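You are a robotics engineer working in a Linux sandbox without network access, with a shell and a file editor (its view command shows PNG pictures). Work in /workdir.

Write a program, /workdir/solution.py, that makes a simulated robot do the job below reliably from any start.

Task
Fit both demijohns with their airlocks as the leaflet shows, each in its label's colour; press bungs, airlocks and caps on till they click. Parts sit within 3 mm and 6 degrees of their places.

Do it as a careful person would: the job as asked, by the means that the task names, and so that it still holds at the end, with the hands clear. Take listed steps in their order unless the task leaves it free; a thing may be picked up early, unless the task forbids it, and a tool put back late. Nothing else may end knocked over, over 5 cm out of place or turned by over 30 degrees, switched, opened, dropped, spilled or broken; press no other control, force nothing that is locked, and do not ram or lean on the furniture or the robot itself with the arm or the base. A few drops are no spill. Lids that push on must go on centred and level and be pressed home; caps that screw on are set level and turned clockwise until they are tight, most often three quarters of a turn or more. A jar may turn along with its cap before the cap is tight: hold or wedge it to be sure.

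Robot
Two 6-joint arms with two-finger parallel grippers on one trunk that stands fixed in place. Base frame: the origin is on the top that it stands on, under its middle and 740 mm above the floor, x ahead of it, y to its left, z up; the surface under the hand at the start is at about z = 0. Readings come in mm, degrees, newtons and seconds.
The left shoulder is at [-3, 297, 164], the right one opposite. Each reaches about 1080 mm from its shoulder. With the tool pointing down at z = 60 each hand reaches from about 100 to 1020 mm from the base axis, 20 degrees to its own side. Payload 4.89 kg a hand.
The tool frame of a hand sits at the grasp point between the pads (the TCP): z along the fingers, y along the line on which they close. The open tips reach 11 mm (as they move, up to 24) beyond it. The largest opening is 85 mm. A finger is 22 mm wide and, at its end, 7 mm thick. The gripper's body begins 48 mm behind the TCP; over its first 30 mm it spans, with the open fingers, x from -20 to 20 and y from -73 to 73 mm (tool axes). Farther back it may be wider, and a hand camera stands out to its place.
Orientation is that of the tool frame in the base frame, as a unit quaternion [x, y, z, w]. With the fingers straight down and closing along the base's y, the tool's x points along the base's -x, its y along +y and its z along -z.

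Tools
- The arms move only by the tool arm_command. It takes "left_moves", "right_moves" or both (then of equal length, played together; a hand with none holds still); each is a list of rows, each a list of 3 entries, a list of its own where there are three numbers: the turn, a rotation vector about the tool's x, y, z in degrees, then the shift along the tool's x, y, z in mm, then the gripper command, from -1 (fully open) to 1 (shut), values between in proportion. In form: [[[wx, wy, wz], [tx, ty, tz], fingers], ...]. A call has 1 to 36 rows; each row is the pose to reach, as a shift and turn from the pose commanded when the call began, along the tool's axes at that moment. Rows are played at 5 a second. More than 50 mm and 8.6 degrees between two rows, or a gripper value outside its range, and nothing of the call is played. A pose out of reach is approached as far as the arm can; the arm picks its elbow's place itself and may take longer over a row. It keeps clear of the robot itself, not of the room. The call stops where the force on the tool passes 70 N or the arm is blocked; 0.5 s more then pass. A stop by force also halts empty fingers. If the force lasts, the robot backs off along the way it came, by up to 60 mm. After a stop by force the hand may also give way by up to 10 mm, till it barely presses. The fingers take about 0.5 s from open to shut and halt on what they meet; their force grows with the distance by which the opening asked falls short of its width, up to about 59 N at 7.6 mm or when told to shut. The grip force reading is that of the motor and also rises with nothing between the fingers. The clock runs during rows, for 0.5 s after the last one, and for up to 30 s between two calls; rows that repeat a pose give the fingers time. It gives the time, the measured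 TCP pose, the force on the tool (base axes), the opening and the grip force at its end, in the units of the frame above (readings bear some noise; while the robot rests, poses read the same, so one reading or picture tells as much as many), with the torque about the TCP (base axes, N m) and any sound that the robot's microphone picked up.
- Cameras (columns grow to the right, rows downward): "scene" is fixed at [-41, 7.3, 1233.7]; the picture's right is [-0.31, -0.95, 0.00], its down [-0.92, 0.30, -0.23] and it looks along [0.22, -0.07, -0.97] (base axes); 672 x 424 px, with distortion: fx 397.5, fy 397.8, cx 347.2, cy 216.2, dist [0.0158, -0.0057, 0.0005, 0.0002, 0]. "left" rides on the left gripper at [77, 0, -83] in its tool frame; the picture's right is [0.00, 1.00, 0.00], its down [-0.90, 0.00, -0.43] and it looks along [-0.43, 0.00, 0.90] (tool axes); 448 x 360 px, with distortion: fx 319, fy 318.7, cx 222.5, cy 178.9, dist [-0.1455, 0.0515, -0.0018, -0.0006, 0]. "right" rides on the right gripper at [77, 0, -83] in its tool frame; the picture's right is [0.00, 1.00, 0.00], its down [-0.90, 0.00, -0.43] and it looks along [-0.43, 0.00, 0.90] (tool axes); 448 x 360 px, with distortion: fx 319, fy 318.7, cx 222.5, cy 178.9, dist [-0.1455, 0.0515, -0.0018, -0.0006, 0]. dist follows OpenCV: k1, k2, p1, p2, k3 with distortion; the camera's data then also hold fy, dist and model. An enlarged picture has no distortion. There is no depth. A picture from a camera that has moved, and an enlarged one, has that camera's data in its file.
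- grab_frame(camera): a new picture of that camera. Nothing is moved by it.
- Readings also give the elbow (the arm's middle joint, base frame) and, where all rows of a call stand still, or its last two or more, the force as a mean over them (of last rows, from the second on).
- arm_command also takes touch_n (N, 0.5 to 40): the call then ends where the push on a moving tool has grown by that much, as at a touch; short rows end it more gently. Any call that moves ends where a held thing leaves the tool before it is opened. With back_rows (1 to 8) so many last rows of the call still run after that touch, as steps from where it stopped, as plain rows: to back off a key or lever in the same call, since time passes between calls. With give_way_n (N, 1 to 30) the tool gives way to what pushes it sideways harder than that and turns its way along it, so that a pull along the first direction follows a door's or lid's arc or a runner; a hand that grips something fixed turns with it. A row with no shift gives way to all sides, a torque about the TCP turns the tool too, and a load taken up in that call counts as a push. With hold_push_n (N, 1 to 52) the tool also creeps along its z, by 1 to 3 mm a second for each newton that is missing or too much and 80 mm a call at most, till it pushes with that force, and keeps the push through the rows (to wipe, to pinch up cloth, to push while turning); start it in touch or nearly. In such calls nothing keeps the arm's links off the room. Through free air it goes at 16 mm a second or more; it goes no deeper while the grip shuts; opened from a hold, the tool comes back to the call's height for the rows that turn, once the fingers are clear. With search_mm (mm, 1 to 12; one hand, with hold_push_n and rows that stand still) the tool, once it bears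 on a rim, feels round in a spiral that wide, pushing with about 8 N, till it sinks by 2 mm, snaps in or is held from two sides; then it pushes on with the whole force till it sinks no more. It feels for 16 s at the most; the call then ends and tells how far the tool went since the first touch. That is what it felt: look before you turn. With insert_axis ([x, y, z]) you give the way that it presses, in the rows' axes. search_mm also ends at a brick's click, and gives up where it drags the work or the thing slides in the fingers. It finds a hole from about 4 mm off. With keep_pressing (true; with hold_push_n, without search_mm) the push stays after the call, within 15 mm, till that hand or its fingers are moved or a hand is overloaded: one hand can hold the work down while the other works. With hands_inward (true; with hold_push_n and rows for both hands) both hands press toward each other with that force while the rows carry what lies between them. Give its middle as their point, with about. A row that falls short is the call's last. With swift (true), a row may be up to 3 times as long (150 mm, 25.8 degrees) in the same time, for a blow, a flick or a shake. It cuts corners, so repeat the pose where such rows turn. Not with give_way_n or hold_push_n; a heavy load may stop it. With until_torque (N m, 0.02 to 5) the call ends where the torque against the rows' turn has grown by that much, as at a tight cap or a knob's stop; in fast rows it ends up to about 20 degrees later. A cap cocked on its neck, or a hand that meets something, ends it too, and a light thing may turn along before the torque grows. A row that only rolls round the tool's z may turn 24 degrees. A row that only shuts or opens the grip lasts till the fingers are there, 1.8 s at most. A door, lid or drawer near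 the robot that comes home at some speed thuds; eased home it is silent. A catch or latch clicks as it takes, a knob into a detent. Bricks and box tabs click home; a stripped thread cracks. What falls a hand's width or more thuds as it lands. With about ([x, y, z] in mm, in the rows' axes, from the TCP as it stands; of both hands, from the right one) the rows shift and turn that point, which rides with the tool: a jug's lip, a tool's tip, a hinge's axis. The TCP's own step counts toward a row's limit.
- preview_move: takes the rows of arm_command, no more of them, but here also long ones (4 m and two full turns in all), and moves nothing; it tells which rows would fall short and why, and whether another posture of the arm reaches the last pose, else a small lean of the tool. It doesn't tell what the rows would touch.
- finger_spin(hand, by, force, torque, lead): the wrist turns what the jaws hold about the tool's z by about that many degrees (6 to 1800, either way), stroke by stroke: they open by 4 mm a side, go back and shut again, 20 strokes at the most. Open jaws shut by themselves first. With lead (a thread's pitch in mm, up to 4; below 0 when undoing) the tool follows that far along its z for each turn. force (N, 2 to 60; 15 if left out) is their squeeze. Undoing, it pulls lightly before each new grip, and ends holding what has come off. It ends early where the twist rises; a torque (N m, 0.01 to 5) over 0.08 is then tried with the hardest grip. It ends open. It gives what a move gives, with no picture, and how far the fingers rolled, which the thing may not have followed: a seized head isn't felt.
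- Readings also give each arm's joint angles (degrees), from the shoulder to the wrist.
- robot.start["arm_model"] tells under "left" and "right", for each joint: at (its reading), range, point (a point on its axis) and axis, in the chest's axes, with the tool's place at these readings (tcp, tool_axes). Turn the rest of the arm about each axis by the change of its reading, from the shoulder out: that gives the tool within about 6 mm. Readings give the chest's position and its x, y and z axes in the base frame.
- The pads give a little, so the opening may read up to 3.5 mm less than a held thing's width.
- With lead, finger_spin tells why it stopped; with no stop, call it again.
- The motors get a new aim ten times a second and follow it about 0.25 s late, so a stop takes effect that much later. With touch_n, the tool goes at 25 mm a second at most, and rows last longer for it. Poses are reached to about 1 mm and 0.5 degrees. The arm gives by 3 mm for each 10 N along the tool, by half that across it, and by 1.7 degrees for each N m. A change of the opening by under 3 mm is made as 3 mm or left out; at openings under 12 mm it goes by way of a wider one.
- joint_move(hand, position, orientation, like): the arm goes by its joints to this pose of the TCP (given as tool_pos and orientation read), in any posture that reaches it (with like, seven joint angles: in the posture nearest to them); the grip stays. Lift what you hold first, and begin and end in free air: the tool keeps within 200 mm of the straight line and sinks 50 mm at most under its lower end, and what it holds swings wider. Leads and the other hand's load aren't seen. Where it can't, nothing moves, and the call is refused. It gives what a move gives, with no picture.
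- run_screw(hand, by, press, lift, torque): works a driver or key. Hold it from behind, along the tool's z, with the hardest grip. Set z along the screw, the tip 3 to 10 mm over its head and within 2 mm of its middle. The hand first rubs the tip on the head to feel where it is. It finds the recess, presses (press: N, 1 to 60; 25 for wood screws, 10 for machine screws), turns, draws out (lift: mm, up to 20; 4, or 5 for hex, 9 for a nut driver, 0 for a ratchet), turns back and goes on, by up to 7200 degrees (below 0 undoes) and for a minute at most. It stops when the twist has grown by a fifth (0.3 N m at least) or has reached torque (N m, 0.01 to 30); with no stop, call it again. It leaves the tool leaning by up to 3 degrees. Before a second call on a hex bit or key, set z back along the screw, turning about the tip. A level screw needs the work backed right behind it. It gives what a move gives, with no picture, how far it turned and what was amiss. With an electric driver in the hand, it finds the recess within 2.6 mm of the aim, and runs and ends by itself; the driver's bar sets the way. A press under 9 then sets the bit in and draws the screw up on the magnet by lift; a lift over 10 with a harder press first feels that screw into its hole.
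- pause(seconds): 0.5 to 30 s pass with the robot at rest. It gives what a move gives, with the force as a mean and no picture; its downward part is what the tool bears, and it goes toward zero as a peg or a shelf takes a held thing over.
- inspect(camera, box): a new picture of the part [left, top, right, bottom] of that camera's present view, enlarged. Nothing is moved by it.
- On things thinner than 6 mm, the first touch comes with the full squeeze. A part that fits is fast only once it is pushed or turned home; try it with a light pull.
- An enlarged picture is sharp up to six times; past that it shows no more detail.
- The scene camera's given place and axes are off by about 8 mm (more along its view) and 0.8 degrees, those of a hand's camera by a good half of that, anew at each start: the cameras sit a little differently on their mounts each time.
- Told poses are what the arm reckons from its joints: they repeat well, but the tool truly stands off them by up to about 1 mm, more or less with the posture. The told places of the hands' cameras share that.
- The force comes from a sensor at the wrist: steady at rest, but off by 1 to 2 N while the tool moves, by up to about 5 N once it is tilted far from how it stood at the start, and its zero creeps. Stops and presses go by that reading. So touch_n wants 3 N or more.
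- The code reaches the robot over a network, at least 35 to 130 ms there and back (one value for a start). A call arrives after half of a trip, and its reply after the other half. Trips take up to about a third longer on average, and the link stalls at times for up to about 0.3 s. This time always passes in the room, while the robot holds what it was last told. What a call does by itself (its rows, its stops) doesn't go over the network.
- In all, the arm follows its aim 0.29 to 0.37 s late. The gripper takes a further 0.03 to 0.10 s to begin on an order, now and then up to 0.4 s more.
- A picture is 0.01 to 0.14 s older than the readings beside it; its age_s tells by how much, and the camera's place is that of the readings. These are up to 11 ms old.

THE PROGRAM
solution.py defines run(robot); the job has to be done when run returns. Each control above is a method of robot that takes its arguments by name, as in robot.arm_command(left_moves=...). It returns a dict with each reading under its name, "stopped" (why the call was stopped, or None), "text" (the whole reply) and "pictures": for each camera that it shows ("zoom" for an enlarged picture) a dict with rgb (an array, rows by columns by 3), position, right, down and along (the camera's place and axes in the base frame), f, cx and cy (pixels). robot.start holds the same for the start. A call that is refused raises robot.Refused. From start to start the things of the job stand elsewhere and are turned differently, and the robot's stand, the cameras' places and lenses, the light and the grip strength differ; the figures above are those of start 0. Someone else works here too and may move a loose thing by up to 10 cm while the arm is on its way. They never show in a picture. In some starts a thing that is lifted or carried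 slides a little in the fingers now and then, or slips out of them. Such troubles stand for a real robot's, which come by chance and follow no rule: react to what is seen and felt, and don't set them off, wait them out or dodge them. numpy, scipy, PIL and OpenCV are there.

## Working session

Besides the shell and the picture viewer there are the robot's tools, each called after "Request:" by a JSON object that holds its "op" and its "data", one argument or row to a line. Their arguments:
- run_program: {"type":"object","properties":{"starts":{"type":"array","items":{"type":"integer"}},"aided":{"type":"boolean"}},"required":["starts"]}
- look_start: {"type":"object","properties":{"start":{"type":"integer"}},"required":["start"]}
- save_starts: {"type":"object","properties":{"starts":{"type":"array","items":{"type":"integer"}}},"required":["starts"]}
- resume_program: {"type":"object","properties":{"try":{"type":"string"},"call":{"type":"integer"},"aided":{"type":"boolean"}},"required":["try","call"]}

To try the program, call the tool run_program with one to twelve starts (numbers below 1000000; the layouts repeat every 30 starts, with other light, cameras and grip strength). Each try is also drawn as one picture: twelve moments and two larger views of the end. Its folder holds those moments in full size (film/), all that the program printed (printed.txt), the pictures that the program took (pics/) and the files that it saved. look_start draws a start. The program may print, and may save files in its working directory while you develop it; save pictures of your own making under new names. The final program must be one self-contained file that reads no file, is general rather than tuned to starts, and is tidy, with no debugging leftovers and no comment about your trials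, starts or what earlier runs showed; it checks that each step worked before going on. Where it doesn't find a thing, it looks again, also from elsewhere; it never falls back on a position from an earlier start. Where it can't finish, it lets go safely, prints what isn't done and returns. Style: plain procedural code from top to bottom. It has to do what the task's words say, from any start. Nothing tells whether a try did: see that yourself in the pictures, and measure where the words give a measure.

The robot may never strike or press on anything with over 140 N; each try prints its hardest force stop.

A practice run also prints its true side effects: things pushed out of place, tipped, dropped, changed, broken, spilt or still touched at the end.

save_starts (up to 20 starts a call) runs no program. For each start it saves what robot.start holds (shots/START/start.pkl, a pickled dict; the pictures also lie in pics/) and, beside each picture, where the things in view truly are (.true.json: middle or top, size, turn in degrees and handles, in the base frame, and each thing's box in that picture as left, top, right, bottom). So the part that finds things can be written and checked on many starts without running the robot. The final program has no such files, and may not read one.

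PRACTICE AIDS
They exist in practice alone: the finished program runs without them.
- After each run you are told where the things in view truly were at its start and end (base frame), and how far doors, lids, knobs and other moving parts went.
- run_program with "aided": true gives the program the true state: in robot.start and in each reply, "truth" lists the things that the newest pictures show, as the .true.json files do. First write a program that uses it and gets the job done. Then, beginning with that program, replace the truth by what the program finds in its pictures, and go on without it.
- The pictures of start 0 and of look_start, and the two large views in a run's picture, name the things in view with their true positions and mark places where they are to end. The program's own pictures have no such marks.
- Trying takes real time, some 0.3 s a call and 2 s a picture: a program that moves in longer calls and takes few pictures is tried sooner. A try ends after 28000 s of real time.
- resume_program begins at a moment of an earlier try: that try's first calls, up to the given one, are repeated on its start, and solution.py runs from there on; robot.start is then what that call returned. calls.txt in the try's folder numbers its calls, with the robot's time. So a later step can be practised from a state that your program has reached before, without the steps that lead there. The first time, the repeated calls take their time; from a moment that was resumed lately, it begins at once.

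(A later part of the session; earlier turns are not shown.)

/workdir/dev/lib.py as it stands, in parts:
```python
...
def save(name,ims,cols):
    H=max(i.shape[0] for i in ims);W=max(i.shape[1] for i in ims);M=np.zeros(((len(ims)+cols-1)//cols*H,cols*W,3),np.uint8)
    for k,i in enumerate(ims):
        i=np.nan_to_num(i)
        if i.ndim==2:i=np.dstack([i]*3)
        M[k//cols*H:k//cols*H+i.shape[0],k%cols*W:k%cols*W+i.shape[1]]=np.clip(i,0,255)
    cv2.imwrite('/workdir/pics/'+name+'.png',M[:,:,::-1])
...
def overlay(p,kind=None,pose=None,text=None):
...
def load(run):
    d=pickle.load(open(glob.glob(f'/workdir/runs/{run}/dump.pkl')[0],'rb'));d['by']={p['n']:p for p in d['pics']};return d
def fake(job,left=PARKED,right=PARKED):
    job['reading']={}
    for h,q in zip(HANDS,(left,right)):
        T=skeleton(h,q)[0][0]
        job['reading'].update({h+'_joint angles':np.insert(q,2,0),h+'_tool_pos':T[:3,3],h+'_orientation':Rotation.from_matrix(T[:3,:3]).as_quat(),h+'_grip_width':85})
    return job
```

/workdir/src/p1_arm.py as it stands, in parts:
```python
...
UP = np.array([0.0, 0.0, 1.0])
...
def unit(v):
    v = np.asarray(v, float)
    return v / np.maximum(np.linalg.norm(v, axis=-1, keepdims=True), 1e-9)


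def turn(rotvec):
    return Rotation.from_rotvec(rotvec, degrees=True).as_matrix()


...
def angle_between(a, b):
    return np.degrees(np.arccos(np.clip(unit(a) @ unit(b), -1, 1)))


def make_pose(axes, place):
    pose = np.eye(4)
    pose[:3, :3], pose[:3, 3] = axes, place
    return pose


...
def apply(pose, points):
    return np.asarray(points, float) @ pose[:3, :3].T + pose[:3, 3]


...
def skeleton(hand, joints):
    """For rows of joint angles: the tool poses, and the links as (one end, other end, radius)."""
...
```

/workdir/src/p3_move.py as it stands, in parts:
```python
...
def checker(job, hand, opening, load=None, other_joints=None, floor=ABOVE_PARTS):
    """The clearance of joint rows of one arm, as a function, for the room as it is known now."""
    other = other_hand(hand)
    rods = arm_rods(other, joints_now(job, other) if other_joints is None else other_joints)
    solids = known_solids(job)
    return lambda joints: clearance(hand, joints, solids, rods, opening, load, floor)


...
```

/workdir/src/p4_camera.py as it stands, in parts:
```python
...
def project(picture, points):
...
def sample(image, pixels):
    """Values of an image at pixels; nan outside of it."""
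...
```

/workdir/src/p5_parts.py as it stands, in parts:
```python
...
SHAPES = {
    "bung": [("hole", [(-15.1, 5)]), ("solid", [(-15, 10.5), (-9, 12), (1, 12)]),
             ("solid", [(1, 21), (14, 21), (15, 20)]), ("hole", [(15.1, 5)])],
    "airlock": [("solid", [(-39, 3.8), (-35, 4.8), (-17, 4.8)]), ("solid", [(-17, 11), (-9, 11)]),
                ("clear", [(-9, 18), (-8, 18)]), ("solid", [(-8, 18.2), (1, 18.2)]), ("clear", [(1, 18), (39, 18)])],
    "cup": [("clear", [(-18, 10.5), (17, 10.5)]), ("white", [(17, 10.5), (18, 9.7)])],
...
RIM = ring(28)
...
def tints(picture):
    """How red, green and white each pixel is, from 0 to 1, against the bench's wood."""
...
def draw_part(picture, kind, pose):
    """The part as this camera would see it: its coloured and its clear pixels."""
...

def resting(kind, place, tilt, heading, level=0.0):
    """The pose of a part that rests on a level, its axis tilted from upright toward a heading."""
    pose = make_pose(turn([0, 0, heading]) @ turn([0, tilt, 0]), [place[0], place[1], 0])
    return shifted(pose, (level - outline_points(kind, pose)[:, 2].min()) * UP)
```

```bash
cd /workdir; grep -v "still_there True\|circles_centre\|SEARCH" runs/022_start8/printed.txt | cut -c1-190 | awk '/fit > green airlock/{f=1} f' | head -42; echo ...; grep -n "fit >\|fit ===\|!! call.*\(left the\|limit\|thud\)\|LOST" runs/022_start8/printed.txt | cut -c1-200; for s in 0 1 2 3 5 6 7 9 11; do echo == $s; grep "False\|LOST\|NONE\|SHORT\|FAILED\|limit\|left the\|thud" runs/022_start$s/printed.txt | cut -c1-180; done
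```

```text
[ 377.4]  fit > green airlock
[ 377.4]    choose_plan right cost 69.8 direct True grip [-40.5   0.   21.5] pitch 90.0 open 56 lean 15 park -35.0 #163 cpu 1.6
[ 390.4]      follow SHORT [-0.1  0.6  6.4] [-0.6, 0.3, 1.8] #168 cpu 0.0
[ 393.2]    pick_up None #170 cpu 0.1
[ 393.2]    search > near [ 278.7 -260.6   18.2] missing [('airlock', 'green')]
[ 406.0]      recognise green airlock [ 279.8 -260.5   19.6] tilt 91 hd -175 m [78. 89.] err [-0.2  0.5  1.6] Ttilt 90 #178 cpu 0.6
[ 406.0]    search missing [] #178 cpu 1.6
[ 406.0]    choose_plan left cost 69.7 direct True grip [22.5  0.  21.5] pitch -90.0 open 41 lean 1 park 60.0 #178 cpu 1.9
[ 426.9]      follow SHORT [-0.2  0.5  8.6] [-1.0, -0.1, 1.0] #182 cpu 0.0
[ 429.8]    pick_up None #184 cpu 0.4
[ 429.8]    search > near [ 279.8 -260.5   19.6] missing [('airlock', 'green')]
[ 455.9]      recognise green airlock [ 278.6 -260.2   17.4] tilt 91 hd -175 m [75. 88.] err [-1.4  0.8 -0.6] Ttilt 90 #193 cpu 0.9
[ 455.9]    search missing [] #193 cpu 2.3
[ 455.9]    choose_plan left cost 75.5 direct True grip [21.  0. 32.] pitch -60.0 open 41 lean 32 park 60.0 #193 cpu 1.5
[ 477.2]      follow SHORT [ 0.4  0.3 13. ] [-2.4, -1.1, 0.4] #198 cpu 0.0
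[ 479.8]    pick_up None #200 cpu 0.2
[ 479.8]    search > near [ 278.6 -260.2   17.4] missing [('airlock', 'green')]
[ 484.5]        travel FAILED right [-35. -22.  92.  70.  90.   0.] from [  4.  -21.   72.7  51.4  90.1   0.2] #203 cpu 0.1
[ 487.2]        travel FAILED right [-35. -22.  92.  70.  90.   0.] from [  4.  -21.   72.7  51.4  90.1   0.2] #206 cpu 0.1
[ 490.0]        travel FAILED right [-35. -22.  92.  70.  90.   0.] from [  4.  -21.   72.7  51.4  90.1   0.2] #209 cpu 0.1
[ 492.7]        travel FAILED right [-35. -22.  92.  70.  90.   0.] from [  4.  -21.   72.7  51.4  90.1   0.2] #212 cpu 0.1
[ 492.7]      look_at NONE [ 278.6 -260.2   20. ] #212 cpu 0.5
[ 495.7]        travel FAILED right [-35. -22.  92.  70.  90.   0.] from [  4.  -21.   72.7  51.4  90.1   0.2] #215 cpu 0.1
[ 498.4]        travel FAILED right [-35. -22.  92.  70.  90.   0.] from [  4.  -21.   72.7  51.4  90.1   0.2] #218 cpu 0.1
[ 501.2]        travel FAILED right [-35. -22.  92.  70.  90.   0.] from [  4.  -21.   72.7  51.4  90.1   0.2] #221 cpu 0.1
[ 503.9]        travel FAILED right [-35. -22.  92.  70.  90.   0.] from [  4.  -21.   72.7  51.4  90.1   0.2] #224 cpu 0.1
[ 503.9]      look_at NONE [ 278.6 -260.2   20. ] #224 cpu 0.4
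[ 506.8]      travel FAILED right [-35. -22.  92.  70.  90.   0.] from [  4.  -21.   72.7  51.4  90.1   0.2] #227 cpu 0.1
[ 509.5]      travel FAILED right [-35. -22.  92.  70.  90.   0.] from [  4.  -21.   72.7  51.4  90.1   0.2] #230 cpu 0.1
[ 512.2]      travel FAILED right [-35. -22.  92.  70.  90.   0.] from [  4.  -21.   72.7  51.4  90.1   0.2] #233 cpu 0.1
[ 514.9]      travel FAILED right [-35. -22.  92.  70.  90.   0.] from [  4.  -21.   72.7  51.4  90.1   0.2] #236 cpu 0.1
[ 517.6]      travel FAILED right [-35. -22.  92.  70.  90.   0.] from [  4.  -21.   72.7  51.4  90.1   0.2] #239 cpu 0.1
[ 557.6]      recognise green airlock [ 281.2 -260.6   19.5] tilt 92 hd -176 m [77. 84.] err [1.2 0.4 1.5] Ttilt 90 #255 cpu 0.7
[ 557.6]    search missing [] #255 cpu 3.7
[ 557.6]    choose_plan left cost 79.9 direct True grip [ 7.5  0.  29. ] pitch -60.0 open 41 lean 32 park 60.0 #255 cpu 1.5
[ 578.5]      follow SHORT [-0.4 -1.2 12.2] [-2.6, -1.3, 2.0] #259 cpu 0.0
[ 581.2]    pick_up None #261 cpu 0.4
[ 581.2]    search > near [ 281.2 -260.6   19.5] missing [('airlock', 'green')]
[ 586.1]        travel FAILED right [-35. -22.  92.  70.  90.   0.] from [  0.1 -21.3  74.7  53.4  90.    0.1] #264 cpu 0.1
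[ 588.9]        travel FAILED right [-35. -22.  92.  70.  90.   0.] from [  0.1 -21.3  74.7  53.4  90.    0.1] #267 cpu 0.1
[ 591.6]        travel FAILED right [-35. -22.  92.  70.  90.   0.] from [  0.1 -21.3  74.7  53.4  90.    0.1] #270 cpu 0.1
[ 594.3]        travel FAILED right [-35. -22.  92.  70.  90.   0.] from [  0.1 -21.3  74.7  53.4  90.    0.1] #273 cpu 0.1
...
13:[ 146.8]  fit > red bung
19:[ 168.4]        !! call 72 stopped in row 15 (left hand): the held thing left the tool; the commanded pose is now the measured one ['heard: thud']
21:[ 168.4]      grip_seen LOST (37.2, 0.0) #72 cpu 0.0
35:[ 226.9]  fit === red bung True #101 cpu 3.5
36:[ 226.9]  fit > green bung
47:[ 270.9]  fit === green bung True #124 cpu 1.5
48:[ 270.9]  fit > red airlock
53:[ 294.8]        !! call 133 stopped in row 7 (right hand): the held thing left the tool; the commanded pose is now the measured one []
55:[ 294.8]      grip_seen LOST (28.8, 0.1) #133 cpu 0.0
70:[ 377.4]  fit === red airlock True #163 cpu 3.2
71:[ 377.4]  fit > green airlock
211:[ 958.6]      !! call 431 stopped in row 3 (right hand): the held thing left the tool; the commanded pose is now the measured one []
213:[ 962.2]      grip_seen LOST (28.8, 0.1) #433 cpu 0.0
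215:[ 962.2]  fit === green airlock False #433 cpu 76.7
216:[ 962.2]  fit > red cup
227:[ 997.3]  fit === red cup True #450 cpu 1.3
228:[ 997.3]  fit > red cap
232:[1014.8]        !! call 457 stopped in row 10 (right hand): the held thing left the tool; the commanded pose is now the measured one ['heard: thud']
234:[1014.8]      grip_seen LOST (34.5, 0.1) #457 cpu 0.0
318:[2060.5]          !! call 872 stopped in row 13 (left hand): the force on the tool passed its limit at 85 N (the readings are from after the []
320:[2062.4]          !! call 873 stopped in row 6 (left hand): the force on the tool passed its limit at 85 N (the readings are from after the  []
451:[3514.7]        !! call 1434 stopped in row 4 (left hand): the held thing left the tool; the commanded pose is now the measured one ['heard: thud']
453:[3514.7]      grip_seen LOST (35.7, 0.1) #1434 cpu 0.0
492:[3956.0]  fit === red cap False #1601 cpu 207.0
== 0
[ 340.6]      !! call 135 stopped in row 4 (right hand): the held thing left the tool; the commanded pose is now the measured one []
[ 408.4]      !! call 159 stopped in row 4 (right hand): the held thing left the tool; the commanded pose is now the measured one []
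[ 548.4]      still_there False [ 452.7 -360.     6. ] tilt 0 hd 0 m -1.00/1488 err [-26.3 -60.    0. ] Ttilt 0 #223 cpu 0.0
== 1
[ 149.5]  recognise NONE at [129.9 666.7  18. ] green (2 pics) #61 cpu 0.7
== 2
== 3
[ 284.0]      follow SHORT [-0.5 -0.4 -3.3] [-0.5, 0.6, -0.2] #119 cpu 0.0
[ 322.7]      !! call 136 stopped in row 4 (right hand): the held thing left the tool; the commanded pose is now the measured one []
== 5
[ 379.3]      still_there False [247.9 383.8  18. ] tilt 0 hd 0 m 0.22/381 err [-2.1 -0.2  0. ] Ttilt 0 #164 cpu 0.0
[ 403.8]      still_there False [247.7 383.9  18. ] tilt 0 hd 0 m 0.22/382 err [-2.3 -0.1  0. ] Ttilt 0 #177 cpu 0.0
[ 428.7]      still_there False [247.4 383.9  18. ] tilt 0 hd 0 m 0.19/379 err [-2.6 -0.1  0. ] Ttilt 0 #190 cpu 0.0
[ 453.0]      still_there False [247.5 383.7  18. ] tilt 0 hd 0 m 0.22/383 err [-2.5 -0.3  0. ] Ttilt 0 #203 cpu 0.0
[ 511.6]      still_there False [219.8 438.2  10.5] tilt 90 hd 65 m -0.57/672 err [-10.2  11.2  -7.5] Ttilt 0 #232 cpu 0.0
== 6
== 7
[ 197.2]      !! call 84 stopped in row 6 (right hand): the force on the tool passed its limit at 70 N (the readings are from after the ['heard: snap']
[ 320.7]      !! call 133 stopped in row 4 (right hand): the held thing left the tool; the commanded pose is now the measured one []
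[ 341.9]        !! call 143 stopped in row 13 (right hand): the held thing left the tool; the commanded pose is now the measured one ['heard: thud']
[ 341.9]      travel FAILED right [ 32.6 -36.1 135.9 144.8  91.9   1.9] from [ 24.2 -22.5 141.6 158.9 103.9 -53.4] #143 cpu 0.0
[ 341.9]      grip_seen LOST (29.6, 0.2) #143 cpu 0.0
[ 341.9]    set_on_seat False #143 cpu 0.0
[ 417.6]      !! call 172 stopped in row 3 (right hand): the held thing left the tool; the commanded pose is now the measured one []
[ 437.6]      still_there False [396.8 160.2  18. ] tilt 0 hd 0 m 0.22/443 err [-0.2 -0.8  0. ] Ttilt 0 #179 cpu 0.0
== 9
[ 322.3]      !! call 134 stopped in row 4 (right hand): the held thing left the tool; the commanded pose is now the measured one []
[ 374.3]      !! call 158 stopped in row 3 (right hand): the held thing left the tool; the commanded pose is now the measured one []
== 11
[ 163.9]      !! call 67 stopped in row 3 (right hand): the held thing left the tool; the commanded pose is now the measured one []
[ 220.4]      !! call 93 stopped in row 3 (left hand): the held thing left the tool; the commanded pose is now the measured one []
[ 315.8]      !! call 134 stopped in row 4 (left hand): the held thing left the tool; the commanded pose is now the measured one []
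```

```bash
cd /workdir; sed -n '110,114p;127,133p' runs/022_start10/calls.txt | cut -c1-330; echo; sed -n '200,203p;871,874p' runs/022_start8/calls.txt | cut -c1-330; sed -n '229,262p' runs/022_start8/printed.txt | cut -c1-170; sed -n '312,324p;445,455p' runs/022_start8/printed.txt | cut -c1-170
```

```text
110 257.8 s arm_command
111 257.9 s inspect
112 260.9 s arm_command
113 260.9 s inspect
114 262.6 s arm_command
127 296.6 s arm_command
128 296.7 s inspect
129 298.6 s arm_command
130 300.9 s arm_command
131 301.7 s arm_command
132 302.6 s arm_command
133 303.4 s arm_command

200 479.8 s arm_command
201 482.7 s arm_command
202 483.6 s arm_command
203 484.5 s arm_command
871 2056.4 s inspect
872 2060.5 s arm_command
873 2062.4 s arm_command
874 2067.8 s arm_command
[ 997.3]    choose_plan right cost 1.4 direct True grip [ 0.   0.  18.5] pitch 0.0 open 62 lean 0 park -35.0 #450 cpu 0.5
[1004.8]      still_there True [ 443.8 -400.1    6. ] tilt 0 hd 0 m 0.94/1490 err [0.8 0.9 0. ] Ttilt 0 #453 cpu 0.0
[1010.4]      still_there True [ 443.7 -399.8    6. ] tilt 0 hd 0 m 0.95/1479 err [0.7 1.2 0. ] Ttilt 0 #455 cpu 0.0
[1014.8]        !! call 457 stopped in row 10 (right hand): the held thing left the tool; the commanded pose is now the measured one ['heard: thud']
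[1014.8]      follow SHORT [0.5 0.  0.1] [-0.8, -0.1, -0.9] #457 cpu 0.0
[1014.8]      grip_seen LOST (34.5, 0.1) #457 cpu 0.0
[1014.8]    pick_up None #457 cpu 0.1
[1014.8]    search > near [ 442.  -399.9    6. ] missing [('airlock', 'green'), ('cap', 'red')]
[1027.1]      recognise red cap [ 424.1 -424.6    6. ] tilt 0 hd 0 m [91. 92.] err [-0.9  1.4  0. ] Ttilt 180 #465 cpu 0.5
[1037.7]      recognise NONE at [  97.9 -157.5   28. ] white (2 pics) #469 cpu 0.5
[1105.7]      recognise NONE at [126.5 668.   18. ] green (2 pics) #497 cpu 0.8
[1105.7]        travel FAILED left [ 33.5  19.5 103.6 142.5  99.7  87.7] from [-67.5   9.3 115.8  88.2 120.3 -96.3] #497 cpu 2.3
[1133.5]      recognise NONE at [617.    8.3  28. ] white (2 pics) #503 cpu 0.5
[1140.5]      recognise NONE at [364.  -91.6  28. ] white (2 pics) #507 cpu 0.8
[1148.7]      recognise NONE at [ 415.9 -196.6   28. ] white (2 pics) #511 cpu 0.5
[1209.5]      recognise None cup [609.2  14.6  10.5] tilt 90 hd 6 m [62. 54.] err [ 289.2   -0.4 -230.5] Ttilt 0 #537 cpu 0.5
[1222.8]      recognise NONE at [567.8 622.6  18. ] green (2 pics) #542 cpu 0.9
[1231.9]      recognise NONE at [167.1 626.4  18. ] green (2 pics) #546 cpu 0.8
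[1241.3]      recognise NONE at [240.5  -2.6  28. ] white (2 pics) #550 cpu 0.9
[1249.0]        travel FAILED left [127.3 -32.9 139.2  91.5 105.4  73.9] from [ 85.  -26.8 135.   86.8  90.  119.6] #552 cpu 1.1
[1249.0]        travel FAILED left [140.7  -5.6 128.3  81.6 112.9  39. ] from [ 85.  -26.8 135.   86.8  90.  119.6] #552 cpu 1.1
[1256.3]      recognise NONE at [-35.4 294.6  28. ] white (2 pics) #554 cpu 0.6
[1318.8]      recognise NONE at [123.5 638.3  18. ] green (2 pics) #580 cpu 0.8
[1327.0]      recognise NONE at [447.1 647.5  18. ] green (2 pics) #584 cpu 0.9
[1335.3]      recognise NONE at [264.1 654.6  18. ] green (2 pics) #588 cpu 1.0
[1343.4]      recognise NONE at [163.8 652.9  18. ] green (2 pics) #592 cpu 0.9
[1350.7]      recognise NONE at [363.1 644.9  18. ] green (2 pics) #596 cpu 0.9
[1350.7]    search missing [('airlock', 'green')] #596 cpu 32.5
[1350.7]    choose_plan right cost 1.4 direct True grip [ 0.   0.  18.5] pitch 0.0 open 62 lean 0 park -35.0 #596 cpu 0.5
[1360.8]      still_there True [ 426.2 -424.9    6. ] tilt 0 hd 0 m 0.97/1495 err [1.2 1.1 0. ] Ttilt 180 #599 cpu 0.0
[1366.4]      still_there True [ 426.5 -425.     6. ] tilt 0 hd 0 m 0.98/1488 err [1.5 1.  0. ] Ttilt 180 #601 cpu 0.0
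[1370.7]      grip_seen [-0.9 -0.  18.2] pitch -0.1 -> [-0.9 -0.  18.2] pitch -0.1 w (40.8, 27.5) m 0.94/1382 tilt 0 err [1.6 0.  0.4] Ttilt 180 #604 cpu 0.0
[1374.8]      grip_seen [-0.9 -0.  18.2] pitch -0.1 -> [-0.9 -0.  18.2] pitch -0.1 w (40.8, 27.5) m 0.83/1380 tilt 0 err [0.4 0.8 0.7] Ttilt 179 #606 cpu 0.0
[1381.4]      lower above 8.4 w 40.8 F [-0.4, -0.7, 0.5] #609 cpu 0.0
[1964.7]      recognise None cup [613.7  14.5  10.5] tilt 90 hd 3 m [61. 54.] err [ 293.7   -0.5 -230.5] Ttilt 0 #831 cpu 0.5
[1970.9]      recognise NONE at [363.2 -91.1  28. ] white (2 pics) #835 cpu 0.6
[1978.3]      recognise NONE at [ 416.  -195.2   28. ] white (2 pics) #839 cpu 0.5
[2037.4]      recognise NONE at [ 76.9 676.4  18. ] green (2 pics) #866 cpu 0.7
[2037.4]        travel FAILED left [ 49.4  15.1 112.2 110.3  46.1   3.4] from [-78.7  25.5 102.4  68.7 118.4 -37.2] #866 cpu 2.2
[2056.3]      recognise NONE at [  58.4 -196.9   28. ] white (2 pics) #871 cpu 0.4
[2060.5]          !! call 872 stopped in row 13 (left hand): the force on the tool passed its limit at 85 N (the readings are from after the []
[2060.5]        travel FAILED left [46.2 55.4 49.9 61.2 39.2 59.9] from [ 45.2  14.4  96.7 103.4  52.8  76.6] #872 cpu 0.2
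[2062.4]          !! call 873 stopped in row 6 (left hand): the force on the tool passed its limit at 85 N (the readings are from after the  []
[2062.4]        travel FAILED left [53.3 52.7 43.1 64.9 57.8  9.4] from [42.7 19.  84.9 99.3 54.7 64.1] #873 cpu 0.1
[2075.3]      recognise NONE at [ 190.9 -320.1   28. ] white (2 pics) #878 cpu 0.6
[2136.6]      recognise NONE at [302.6 655.2  18. ] green (2 pics) #905 cpu 0.8
[2148.3]        travel FAILED left [109.5  13.2 134.6 185.3 119.7 150. ] from [ 56.7   5.6 130.5 139.5  44.2 157.6] #908 cpu 0.8
[3500.1]      recognise NONE at [ 547.  -422.4   28. ] white (2 pics) #1426 cpu 0.5
[3500.1]    search missing [('airlock', 'green')] #1426 cpu 30.3
[3500.1]    choose_plan left cost 0.7 direct True grip [ 0.   0.  18.5] pitch 0.0 open 62 lean 0 park -35.0 #1426 cpu 0.4
[3503.0]      still_there True [ 500.8 -299.6    6. ] tilt 0 hd 0 m 0.93/1496 err [-0.2 -0.6  0. ] Ttilt 180 #1428 cpu 0.0
[3508.6]      still_there True [ 500.6 -299.4    6. ] tilt 0 hd 0 m 0.89/1485 err [-0.4 -0.4  0. ] Ttilt 180 #1430 cpu 0.0
[3513.1]      grip_seen [ 0.7  0.  18.6] pitch 0.1 -> [ 0.7  0.  18.6] pitch 0.1 w (41.1, 27.3) m 0.75/1385 tilt 0 err [-0.9 -0.7  0.2] Ttilt 180 #1433 cpu 0.0
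[3514.7]        !! call 1434 stopped in row 4 (left hand): the held thing left the tool; the commanded pose is now the measured one ['heard: thud']
[3514.7]      travel FAILED left [41.1 -4.1 92.  87.9 90.  26.1] from [ 47.3  39.6  54.   93.7  89.7 -28.4] #1434 cpu 0.0
[3514.7]      grip_seen LOST (35.7, 0.1) #1434 cpu 0.0
[3514.7]    set_on_seat False #1434 cpu 0.0
[3514.7]    search > near [ 478.5 -232.1  225.2] missing [('airlock', 'green'), ('cap', 'red')]
```

```bash
cd /workdir; cat > dev/g3.py <<'EOF'
exec(open('/workdir/dev/lib.py').read())
d=load('022_start8');job=fake(d['job'])
print([ (s['pose'][:3,3],s['half']) for s in job['tall'][10:]])
for q in ([45.2,14.4,96.7,103.4,52.8,76.6],[42.7,19.,84.9,99.3,54.7,64.1]):
    T,L=skeleton('left',q);print(T[0][:3,3],T[0][:3,2],checker(job,'left',85)(np.array([q])))
    for k,v in L.items(): print('  ',k,v[0][0],v[1][0])
print(d['by'][871]['joints'],d['by'][871]['tool'][:3,3],d['by'][871]['hand'])
EOF
python dev/g3.py; sed -n '196,216p' runs/022_start8/printed.txt | cut -c1-200; ls runs/022_start8/film
```

```text
[(array([550.07, 216.05, 132.5 ]), array([218.  ,  10.  , 156.93])), (array([645.83, 222.74, 132.5 ]), array([218.  ,  10.  , 143.43])), (array([318., -68.,  40.]), array([22., 30., 40.]))]
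[ 244.9  -164.01  230.11] [-0.5  -0.35 -0.79] (array([36.41]), array([56.52]))
   foot [ 60. 420.   0.] [ 60. 420. 184.]
   shoulder [ 33.04 393.22 164.  ] [-52.11 308.67 164.  ]
   upper [-37.92 322.76 164.  ] [ 36.55 247.76 575.65]
   elbow [120.28 330.91 575.65] [ 28.04 239.31 575.65]
   fore [129.51 340.07 575.65] [387.21  80.57 434.53]
   wrist [401.4   94.66 434.53] [302.06  -3.99 434.53]
   link [283.12   5.14 437.21] [366.92 -79.24 421.13]
[ 317.24 -189.99  266.79] [-0.44 -0.38 -0.81] (array([31.57]), array([61.62]))
   foot [ 60. 420.   0.] [ 60. 420. 184.]
   shoulder [ 34.23 392.07 164.  ] [-47.15 303.88 164.  ]
   upper [-33.59 318.58 164.  ] [ 68.1  224.75 565.85]
   elbow [148.12 311.47 565.85] [ 59.96 215.93 565.85]
   fore [156.94 321.02 565.85] [436.59  62.97 471.68]
   wrist [450.15  77.67 471.68] [355.21 -25.22 471.68]
   link [335.81 -16.85 473.28] [423.72 -97.96 463.66]
[array([ 67.4,   5.6, 119.4, 139.9,  70. ,  65.4]), array([-35.6, -22.4,  92.4,  70.2,  89.6,  -0.4])] [  58.7 -141.3  168.6] left
[ 867.6]      look_at NONE [ 279.9 -258.5   20. ] #388 cpu 0.5
[ 870.4]      travel FAILED right [-35. -22.  92.  70.  90.   0.] from [-88.  -20.5  53.9  33.3  90.2   0.1] #391 cpu 0.1
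[ 873.1]      travel FAILED right [-35. -22.  92.  70.  90.   0.] from [-88.  -20.5  53.9  33.3  90.2   0.1] #394 cpu 0.1
[ 875.8]      travel FAILED right [-35. -22.  92.  70.  90.   0.] from [-88.  -20.5  53.9  33.3  90.2   0.1] #397 cpu 0.1
[ 878.6]      travel FAILED right [-35. -22.  92.  70.  90.   0.] from [-88.  -20.5  53.9  33.3  90.2   0.1] #400 cpu 0.1
[ 881.4]      travel FAILED right [-35. -22.  92.  70.  90.   0.] from [-88.  -20.5  53.9  33.3  90.2   0.1] #403 cpu 0.1
[ 921.3]      recognise green airlock [ 280.  -258.5   18.2] tilt 90 hd -170 m [74. 85.] err [1.  0.5 0.2] Ttilt 90 #418 cpu 0.6
[ 921.3]    search missing [] #418 cpu 4.5
[ 921.3]    choose_plan right cost 110.4 direct True grip [-40.5   0.   21.5] pitch 90.0 open 56 lean 15 park -35.0 #418 cpu 1.6
[ 926.9]      still_there True [ 279.1 -258.    18.2] tilt 90 hd -169 m 0.95/1038 err [0.1 1.  0.2] Ttilt 90 #420 cpu 0.0
[ 932.5]      still_there True [ 278.7 -258.1   18.2] tilt 90 hd -169 m 0.90/989 err [-0.3  0.9  0.2] Ttilt 90 #422 cpu 0.0
[ 937.0]      follow SHORT [-0.7 -1.9 -6.1] [-1.1, 0.0, -1.4] #424 cpu 0.0
[ 937.0]      grip_seen [-39.7   0.   27.7] pitch 89.9 -> [-39.7   0.   27.7] pitch 89.9 w (32.4, 17.7) m 0.80/979 tilt 89 err [-1.5  0.2  0.2] Ttilt 90 #425 cpu 0.0
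[ 942.1]      grip_seen [-39.7   0.   27.7] pitch 89.9 -> [-39.7   0.   27.7] pitch 89.9 w (32.4, 17.2) m 0.93/550 tilt 0 err [ 0.5 -1.1  1.4] Ttilt 1 #427 cpu 0.0
[ 947.8]      lower above 20.9 w 32.1 F [-2.5, -1.8, -1.9] #430 cpu 0.0
[ 958.6]      !! call 431 stopped in row 3 (right hand): the held thing left the tool; the commanded pose is now the measured one []
[ 958.6]      SEARCH clock: 958.6 | left_tool_pos: [392.7, 487.8, 447.4] | left_orientation: [-0.298, 0.954, 0.0, -0.005] | left_contact_force: [-0.5, -0.6, 0.1] | left_mean force: [-0.69, -0.93, 0.1]
[ 962.2]      grip_seen LOST (28.8, 0.1) #433 cpu 0.0
[ 962.2]    set_on_seat False #433 cpu 0.2
[ 962.2]  fit === green airlock False #433 cpu 76.7
[ 962.2]  fit > red cup
00_0s.png
01_101s.png
02_171s.png
03_355s.png
04_709s.png
05_984s.png
06_1358s.png
07_1674s.png
08_2295s.png
09_3148s.png
10_3495s.png
11_3959s.png
```

```bash
cd /workdir; cat > dev/show.py <<'EOF'
exec(open('/workdir/dev/lib.py').read())
ims=[];plain=False
for a in sys.argv[2:]:
    if a=='plain': plain=True
    elif 'start' in a: d=load(a);name=a.split('start')[1]
    else:
        n=int(a);p=d['by'].get(n) or d['by'][min(d['by'],key=lambda k:abs(k-n))]
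        if plain: p=dict(p);p.pop('fit',None)
        ims.append(overlay(p,text=f"{name}#{p['n']}"))
save('a',ims,int(sys.argv[1]))
EOF
grep "recognise.*cup" runs/022_start5/printed.txt | cut -c1-150; python dev/show.py 4 022_start5 162 164 230 232 022_start7 179 022_start4 57 59 022_start8 537 plain 463 465 599 601 604 45 47 453
```

```text
[ 131.5]  recognise None cup [249.1 385.9  18. ] tilt 0 hd 0 m [ 91. 107.] err [-0.9  1.9  0. ] Ttilt 0 #55 cpu 0.8
[ 139.2]  recognise None cup [219.8 438.2  10.5] tilt 90 hd 65 m [80. 69.] err [-10.2  11.2  -7.5] Ttilt 0 #59 cpu 0.6
[ 394.3]      recognise None cup [247.9 384.7  18. ] tilt 0 hd 0 m [93. 95.] err [-2.1  0.7  0. ] Ttilt 0 #173 cpu 0.6
[ 418.7]      recognise None cup [248.5 384.8  18. ] tilt 0 hd 0 m [99. 75.] err [-1.5  0.8  0. ] Ttilt 0 #186 cpu 0.9
[ 444.3]      recognise None cup [248.2 384.3  18. ] tilt 0 hd 0 m [93. 94.] err [-1.8  0.3  0. ] Ttilt 0 #199 cpu 0.6
[ 469.2]      recognise None cup [248.6 385.1  18. ] tilt 0 hd 0 m [85. 86.] err [-1.4  1.1  0. ] Ttilt 0 #212 cpu 0.6
[ 522.8]      recognise None cup [228.8 427.8  18. ] tilt 0 hd 0 m [109.  75.] err [-1.2  0.8  0. ] Ttilt 0 #240 cpu 0.8
```

View /workdir/pics/a.png

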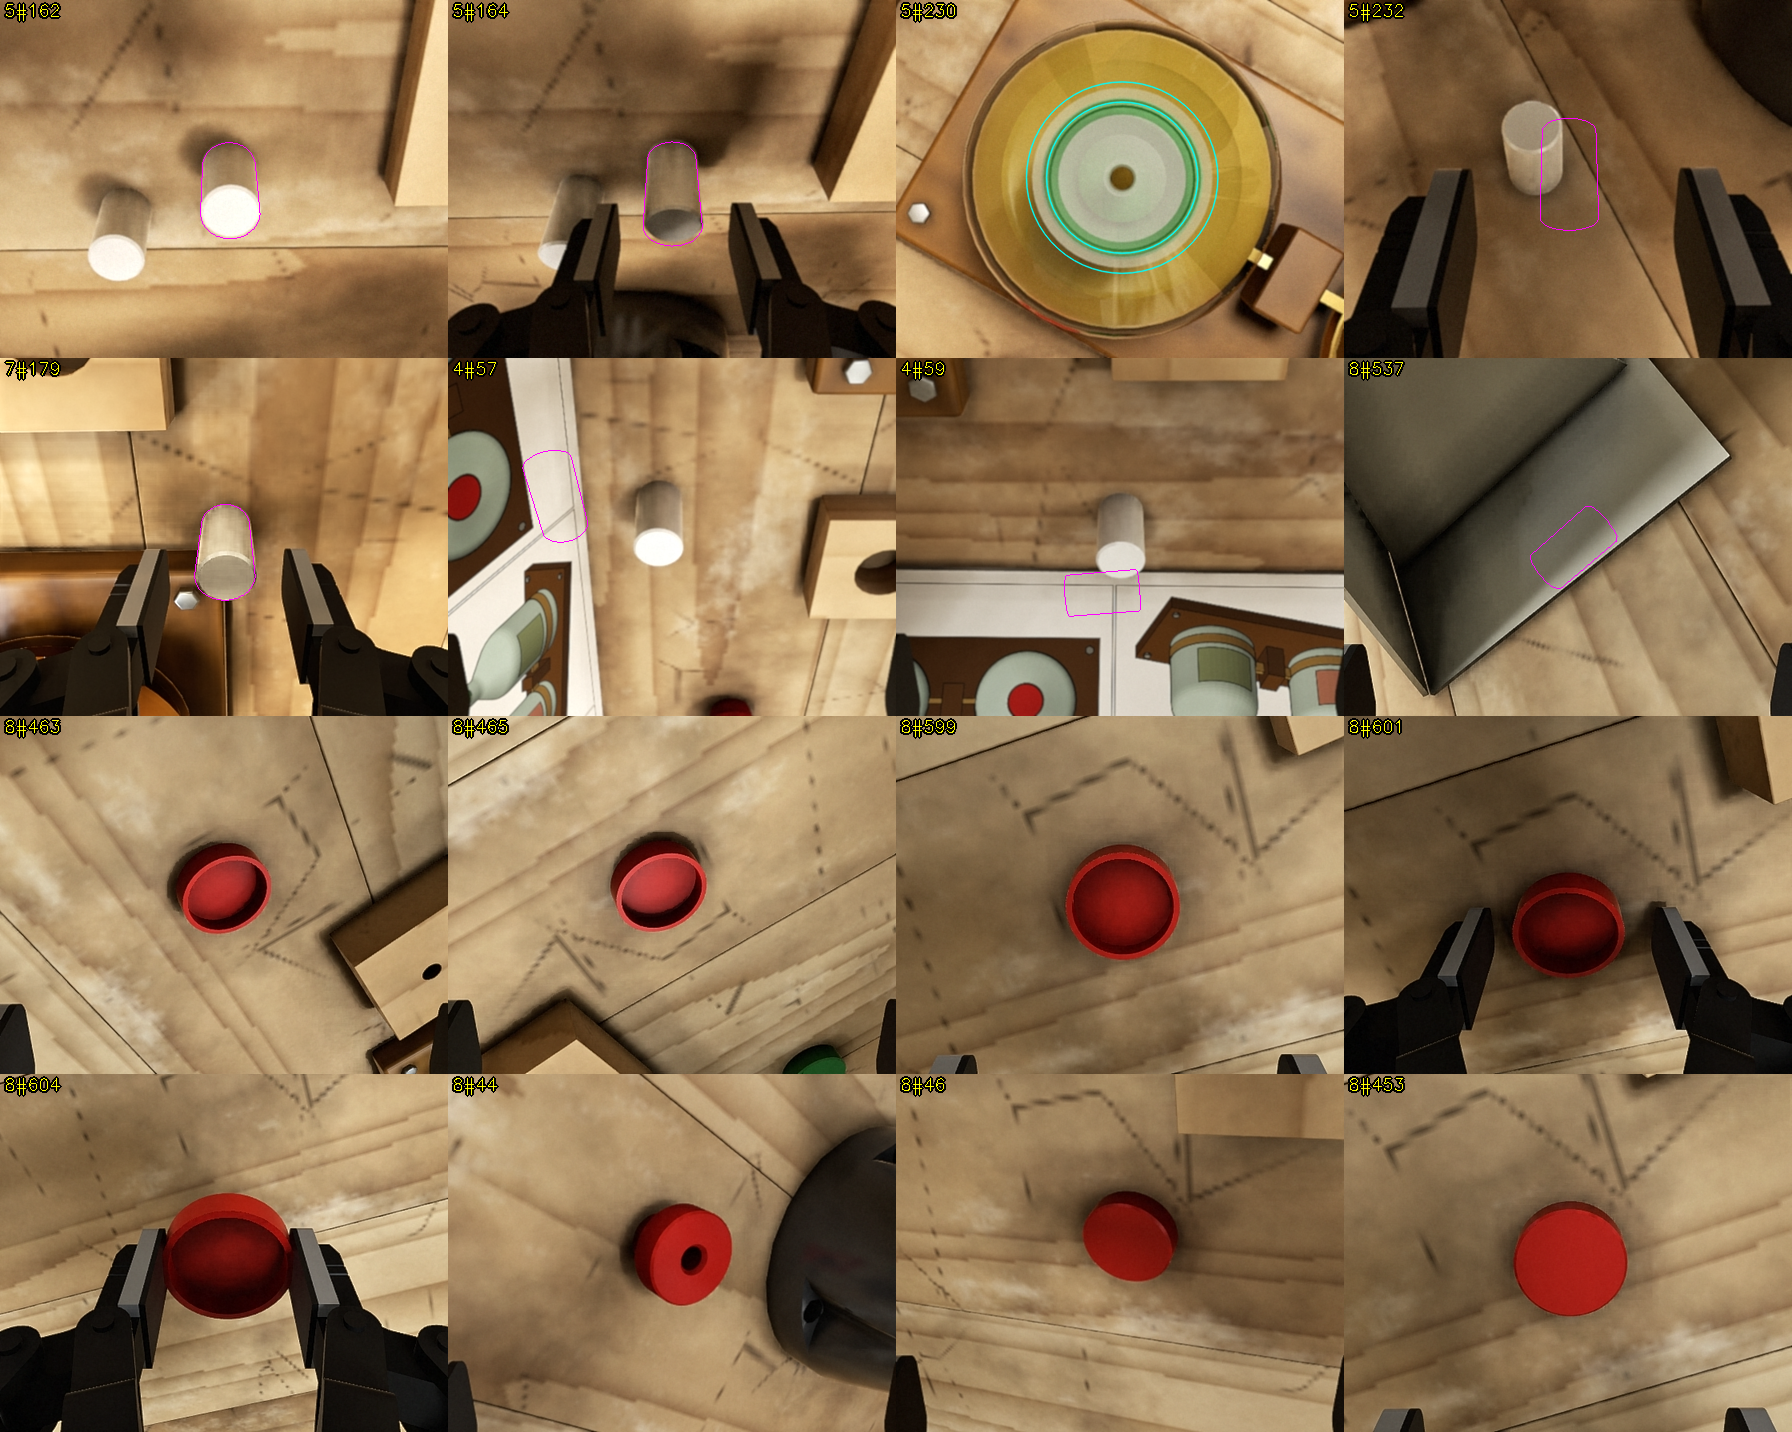

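```bash
cd /workdir; python - <<'EOF'
s=open('src/p5_parts.py').read()
i=s.index('def resting')
s=s[:i]+'''def edge_field(picture):
    """For each pixel the edge that runs through it, as a vector at twice its angle, up to 1 long if it is plain."""
    if "edges" not in picture:
        smooth = cv2.GaussianBlur(picture["rgb"].astype(np.float32), (0, 0), 1.0)
        across, down = cv2.Sobel(smooth, -1, 1, 0), cv2.Sobel(smooth, -1, 0, 1)
        field = np.dstack([(across ** 2 - down ** 2).sum(2), 2 * (across * down).sum(2)])
        faint = (0.15 * smooth.mean(2) + 8) ** 2
        picture["edges"] = field / (cv2.dilate(np.linalg.norm(field, axis=2), np.ones((5, 5))) + faint)[..., None]
    return picture["edges"]


def edge_directions(picture, points, steps):
    """The directions, as in edge_field, of edges that lead from points by steps; and their lengths in pixels."""
    x, y = (project(picture, points + steps / 2) - project(picture, points - steps / 2)).T
    return unit(np.c_[y * y - x * x, -2 * x * y]), np.hypot(x, y)


def contour(picture, kind, pose):
    """The part's edges that the picture should show: points on them, and their directions times their lengths."""
    points, steps = [], []
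    for _, rings in SHAPES[kind]:
        corners = apply(pose, np.vstack([RIM * radius + z * UP for z, radius in rings]))
        hull = corners[cv2.convexHull(project(picture, corners).astype(np.float32), returnPoints=False)[:, 0]]
        for a, b in zip(hull, np.roll(hull, -1, 0)):
            count = int(np.linalg.norm(b - a) / 2.5) + 1
            points += [a + (k + 0.5) / count * (b - a) for k in range(count)]
            steps += [(b - a) / count] * count
    points, steps = np.array(points), np.array(steps)
    pixels = project(picture, points)
    aside = 2 * unit(project(picture, points + steps) - pixels)[:, ::-1] * [1, -1]
    drawn = np.dstack(draw_part(picture, kind, pose))
    shown = np.abs(sample(drawn, pixels + aside) - sample(drawn, pixels - aside)).max(1) > 30
    shown &= sample(picture["open"], pixels) > 0.99
    directions, lengths = edge_directions(picture, points, steps)
    return points[shown], (directions * lengths[:, None])[shown]


def fit_edges(pictures, kind, pose, slides, pivots):
    """Slides and pivots a pose, by about the given vectors at most, onto the pictures' edges: (share on edges, pose)."""
    slides, pivots = np.reshape(slides, (-1, 3)), np.reshape(pivots, (-1, 3))
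    rng, count, x, score = np.random.default_rng(0), len(slides) + len(pivots), 0.0, 0.0
    for spread, tries in ((0.6, 4000), (0.25, 1500), (0.1, 600), (0.04, 600), (0.015, 300)):
        changes = np.vstack([np.zeros(count), rng.normal(0, spread, (tries, count))])
        total, length = np.zeros(tries + 1), 100.0
        for picture in pictures:
            points, edges = contour(picture, kind, pose)
            if len(points):
                moves = [np.tile(slide, (len(points), 1)) for slide in slides]
                moves += [np.cross(np.radians(pivot), points - pose[:3, 3]) for pivot in pivots]
                pixels = project(picture, points)
                slopes = 10 * (project(picture, points + np.array(moves) / 10) - pixels)
                found = np.nan_to_num(sample(edge_field(picture), pixels + np.tensordot(changes, slopes, 1)))
                total += (found * edges).sum((1, 2))
                length += np.linalg.norm(edges, axis=1).sum()
        shares = total / max(length - 100, 100)
        best = np.argmax(shares - 0.04 * ((x + changes) ** 2).sum(1))
        x, score, change = x + changes[best], shares[best], changes[best]
        pose = make_pose(turn(change[len(slides):] @ pivots) @ pose[:3, :3], pose[:3, 3] + change[:len(slides)] @ slides)
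    return score, pose


'''+s[i:]
open('src/p5_parts.py','w').write(s)
EOF
cat > dev/e1.py <<'EOF'
exec(open('/workdir/dev/lib.py').read())
def truth(p,kind,colour,place):
    name={"cup":"bubble cup","cap":f"{colour} airlock cap"}.get(kind,f"{colour} {kind}")
    ts=[t for t in p['truth'] or [] if t['name']==name]
    return min(ts,key=lambda t:np.linalg.norm(np.array(t['centre'])-place)) if ts else None
if __name__=='__main__':
  R={};ims=[]
  for f in sorted(glob.glob('/workdir/runs/022_start*')):
    d=load(f.split('/')[-1])
    for p in d['pics'][:150]:
        if 'fit' not in p or p['ctx'][-1] not in('still_there','grip_seen'): continue
        kind,colour,pose=p['fit'];t=truth(p,kind,colour,pose[:3,3])
        if t is None: continue
        tints(p);t0=time.time();c=np.array(t['centre'])
        if p['ctx'][-1]=='still_there': s,q=fit_edges([p],kind,pose,3*np.eye(3)[:2],4*UP)
        else: s,q=fit_edges([p],kind,pose,3*p['tool'][:3,[0,2]].T,6*p['tool'][:3,1])
        tl=lambda q:min(abs(angle_between(q[:3,2],UP)-t['tilt']),abs(180-angle_between(q[:3,2],UP)-t['tilt']))
        R.setdefault((p['ctx'][-1],kind,colour),[]).append([s,*(pose[:3,3]-c),*(q[:3,3]-c),tl(pose),tl(q),time.time()-t0])
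        if s<0.35 or np.linalg.norm(q[:3,3]-c)>2.5 or tl(q)>3.5: ims.append(overlay(p,kind,q,f"{f[-2:]}#{p['n']} {s:.2f} {(q[:3,3]-c).round(1)} {tl(q):.0f}")[:300,:400])
  for k in sorted(R,key=str):
    v=np.array(R[k]);print(k,len(v),'score',np.percentile(v[:,0],[0,10,50]),'old',np.percentile(np.linalg.norm(v[:,1:4],axis=1),[50,90]),'new',np.percentile(np.linalg.norm(v[:,4:7],axis=1),[50,90]),'z',np.median(v[:,6]).round(2),'tilt',np.percentile(v[:,7],90).round(1),np.percentile(v[:,8],90).round(1),v[:,9].mean().round(2))
  print(len(ims));save('a',ims[:20],4)
EOF
python dev/e1.py
```

```text
('grip_seen', 'airlock', 'green') 21 score [0.16 0.28 0.49] old [1.03 1.8 ] new [0.99 1.62] z 0.32 tilt 0.9 0.8 0.04
('grip_seen', 'airlock', 'red') 22 score [0.3  0.35 0.46] old [1.01 1.6 ] new [1.01 1.44] z -0.05 tilt 0.9 0.7 0.04
('grip_seen', 'bung', 'green') 24 score [0.26 0.38 0.46] old [0.59 1.54] new [2.2 4.8] z -1.65 tilt 1.1 4.3 0.03
('grip_seen', 'bung', 'red') 25 score [0.37 0.4  0.44] old [0.68 1.16] new [2.17 3.31] z -1.18 tilt 0.7 4.0 0.03
('grip_seen', 'cap', 'green') 20 score [0.41 0.45 0.5 ] old [1.28 2.57] new [2.04 3.97] z -0.77 tilt 1.1 3.6 0.02
('grip_seen', 'cap', 'red') 20 score [0.4  0.47 0.6 ] old [0.79 1.45] new [2.   3.34] z -1.11 tilt 0.5 3.0 0.02
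('grip_seen', 'cup', None) 40 score [0.22 0.34 0.42] old [0.9  1.58] new [0.97 2.06] z -0.39 tilt 0.8 2.8 0.02
('still_there', 'airlock', 'green') 46 score [0.41 0.49 0.58] old [1.11 1.73] new [1.15 1.81] z 0.2 tilt 0.7 0.7 0.05
('still_there', 'airlock', 'red') 30 score [0.47 0.51 0.6 ] old [0.86 1.41] new [0.84 1.4 ] z 0.2 tilt 0.5 0.5 0.05
('still_there', 'bung', 'green') 24 score [0.4  0.48 0.65] old [0.83 1.51] new [0.78 1.7 ] z 0.1 tilt 0.0 0.0 0.03
('still_there', 'bung', 'red') 26 score [0.48 0.52 0.69] old [0.93 1.27] new [0.96 1.28] z 0.1 tilt 0.0 0.0 0.03
('still_there', 'cap', 'green') 20 score [0.08 0.48 0.6 ] old [1.34 1.94] new [1.16 1.71] z 0.0 tilt 0.0 0.0 0.02
('still_there', 'cap', 'red') 22 score [0.39 0.57 0.67] old [1.02 1.62] new [0.8  1.63] z 0.0 tilt 0.0 0.0 0.02
('still_there', 'cup', None) 51 score [0.08 0.49 0.66] old [1.09 2.48] new [0.82 1.28] z 0.0 tilt 0.0 0.0 0.03
59
```

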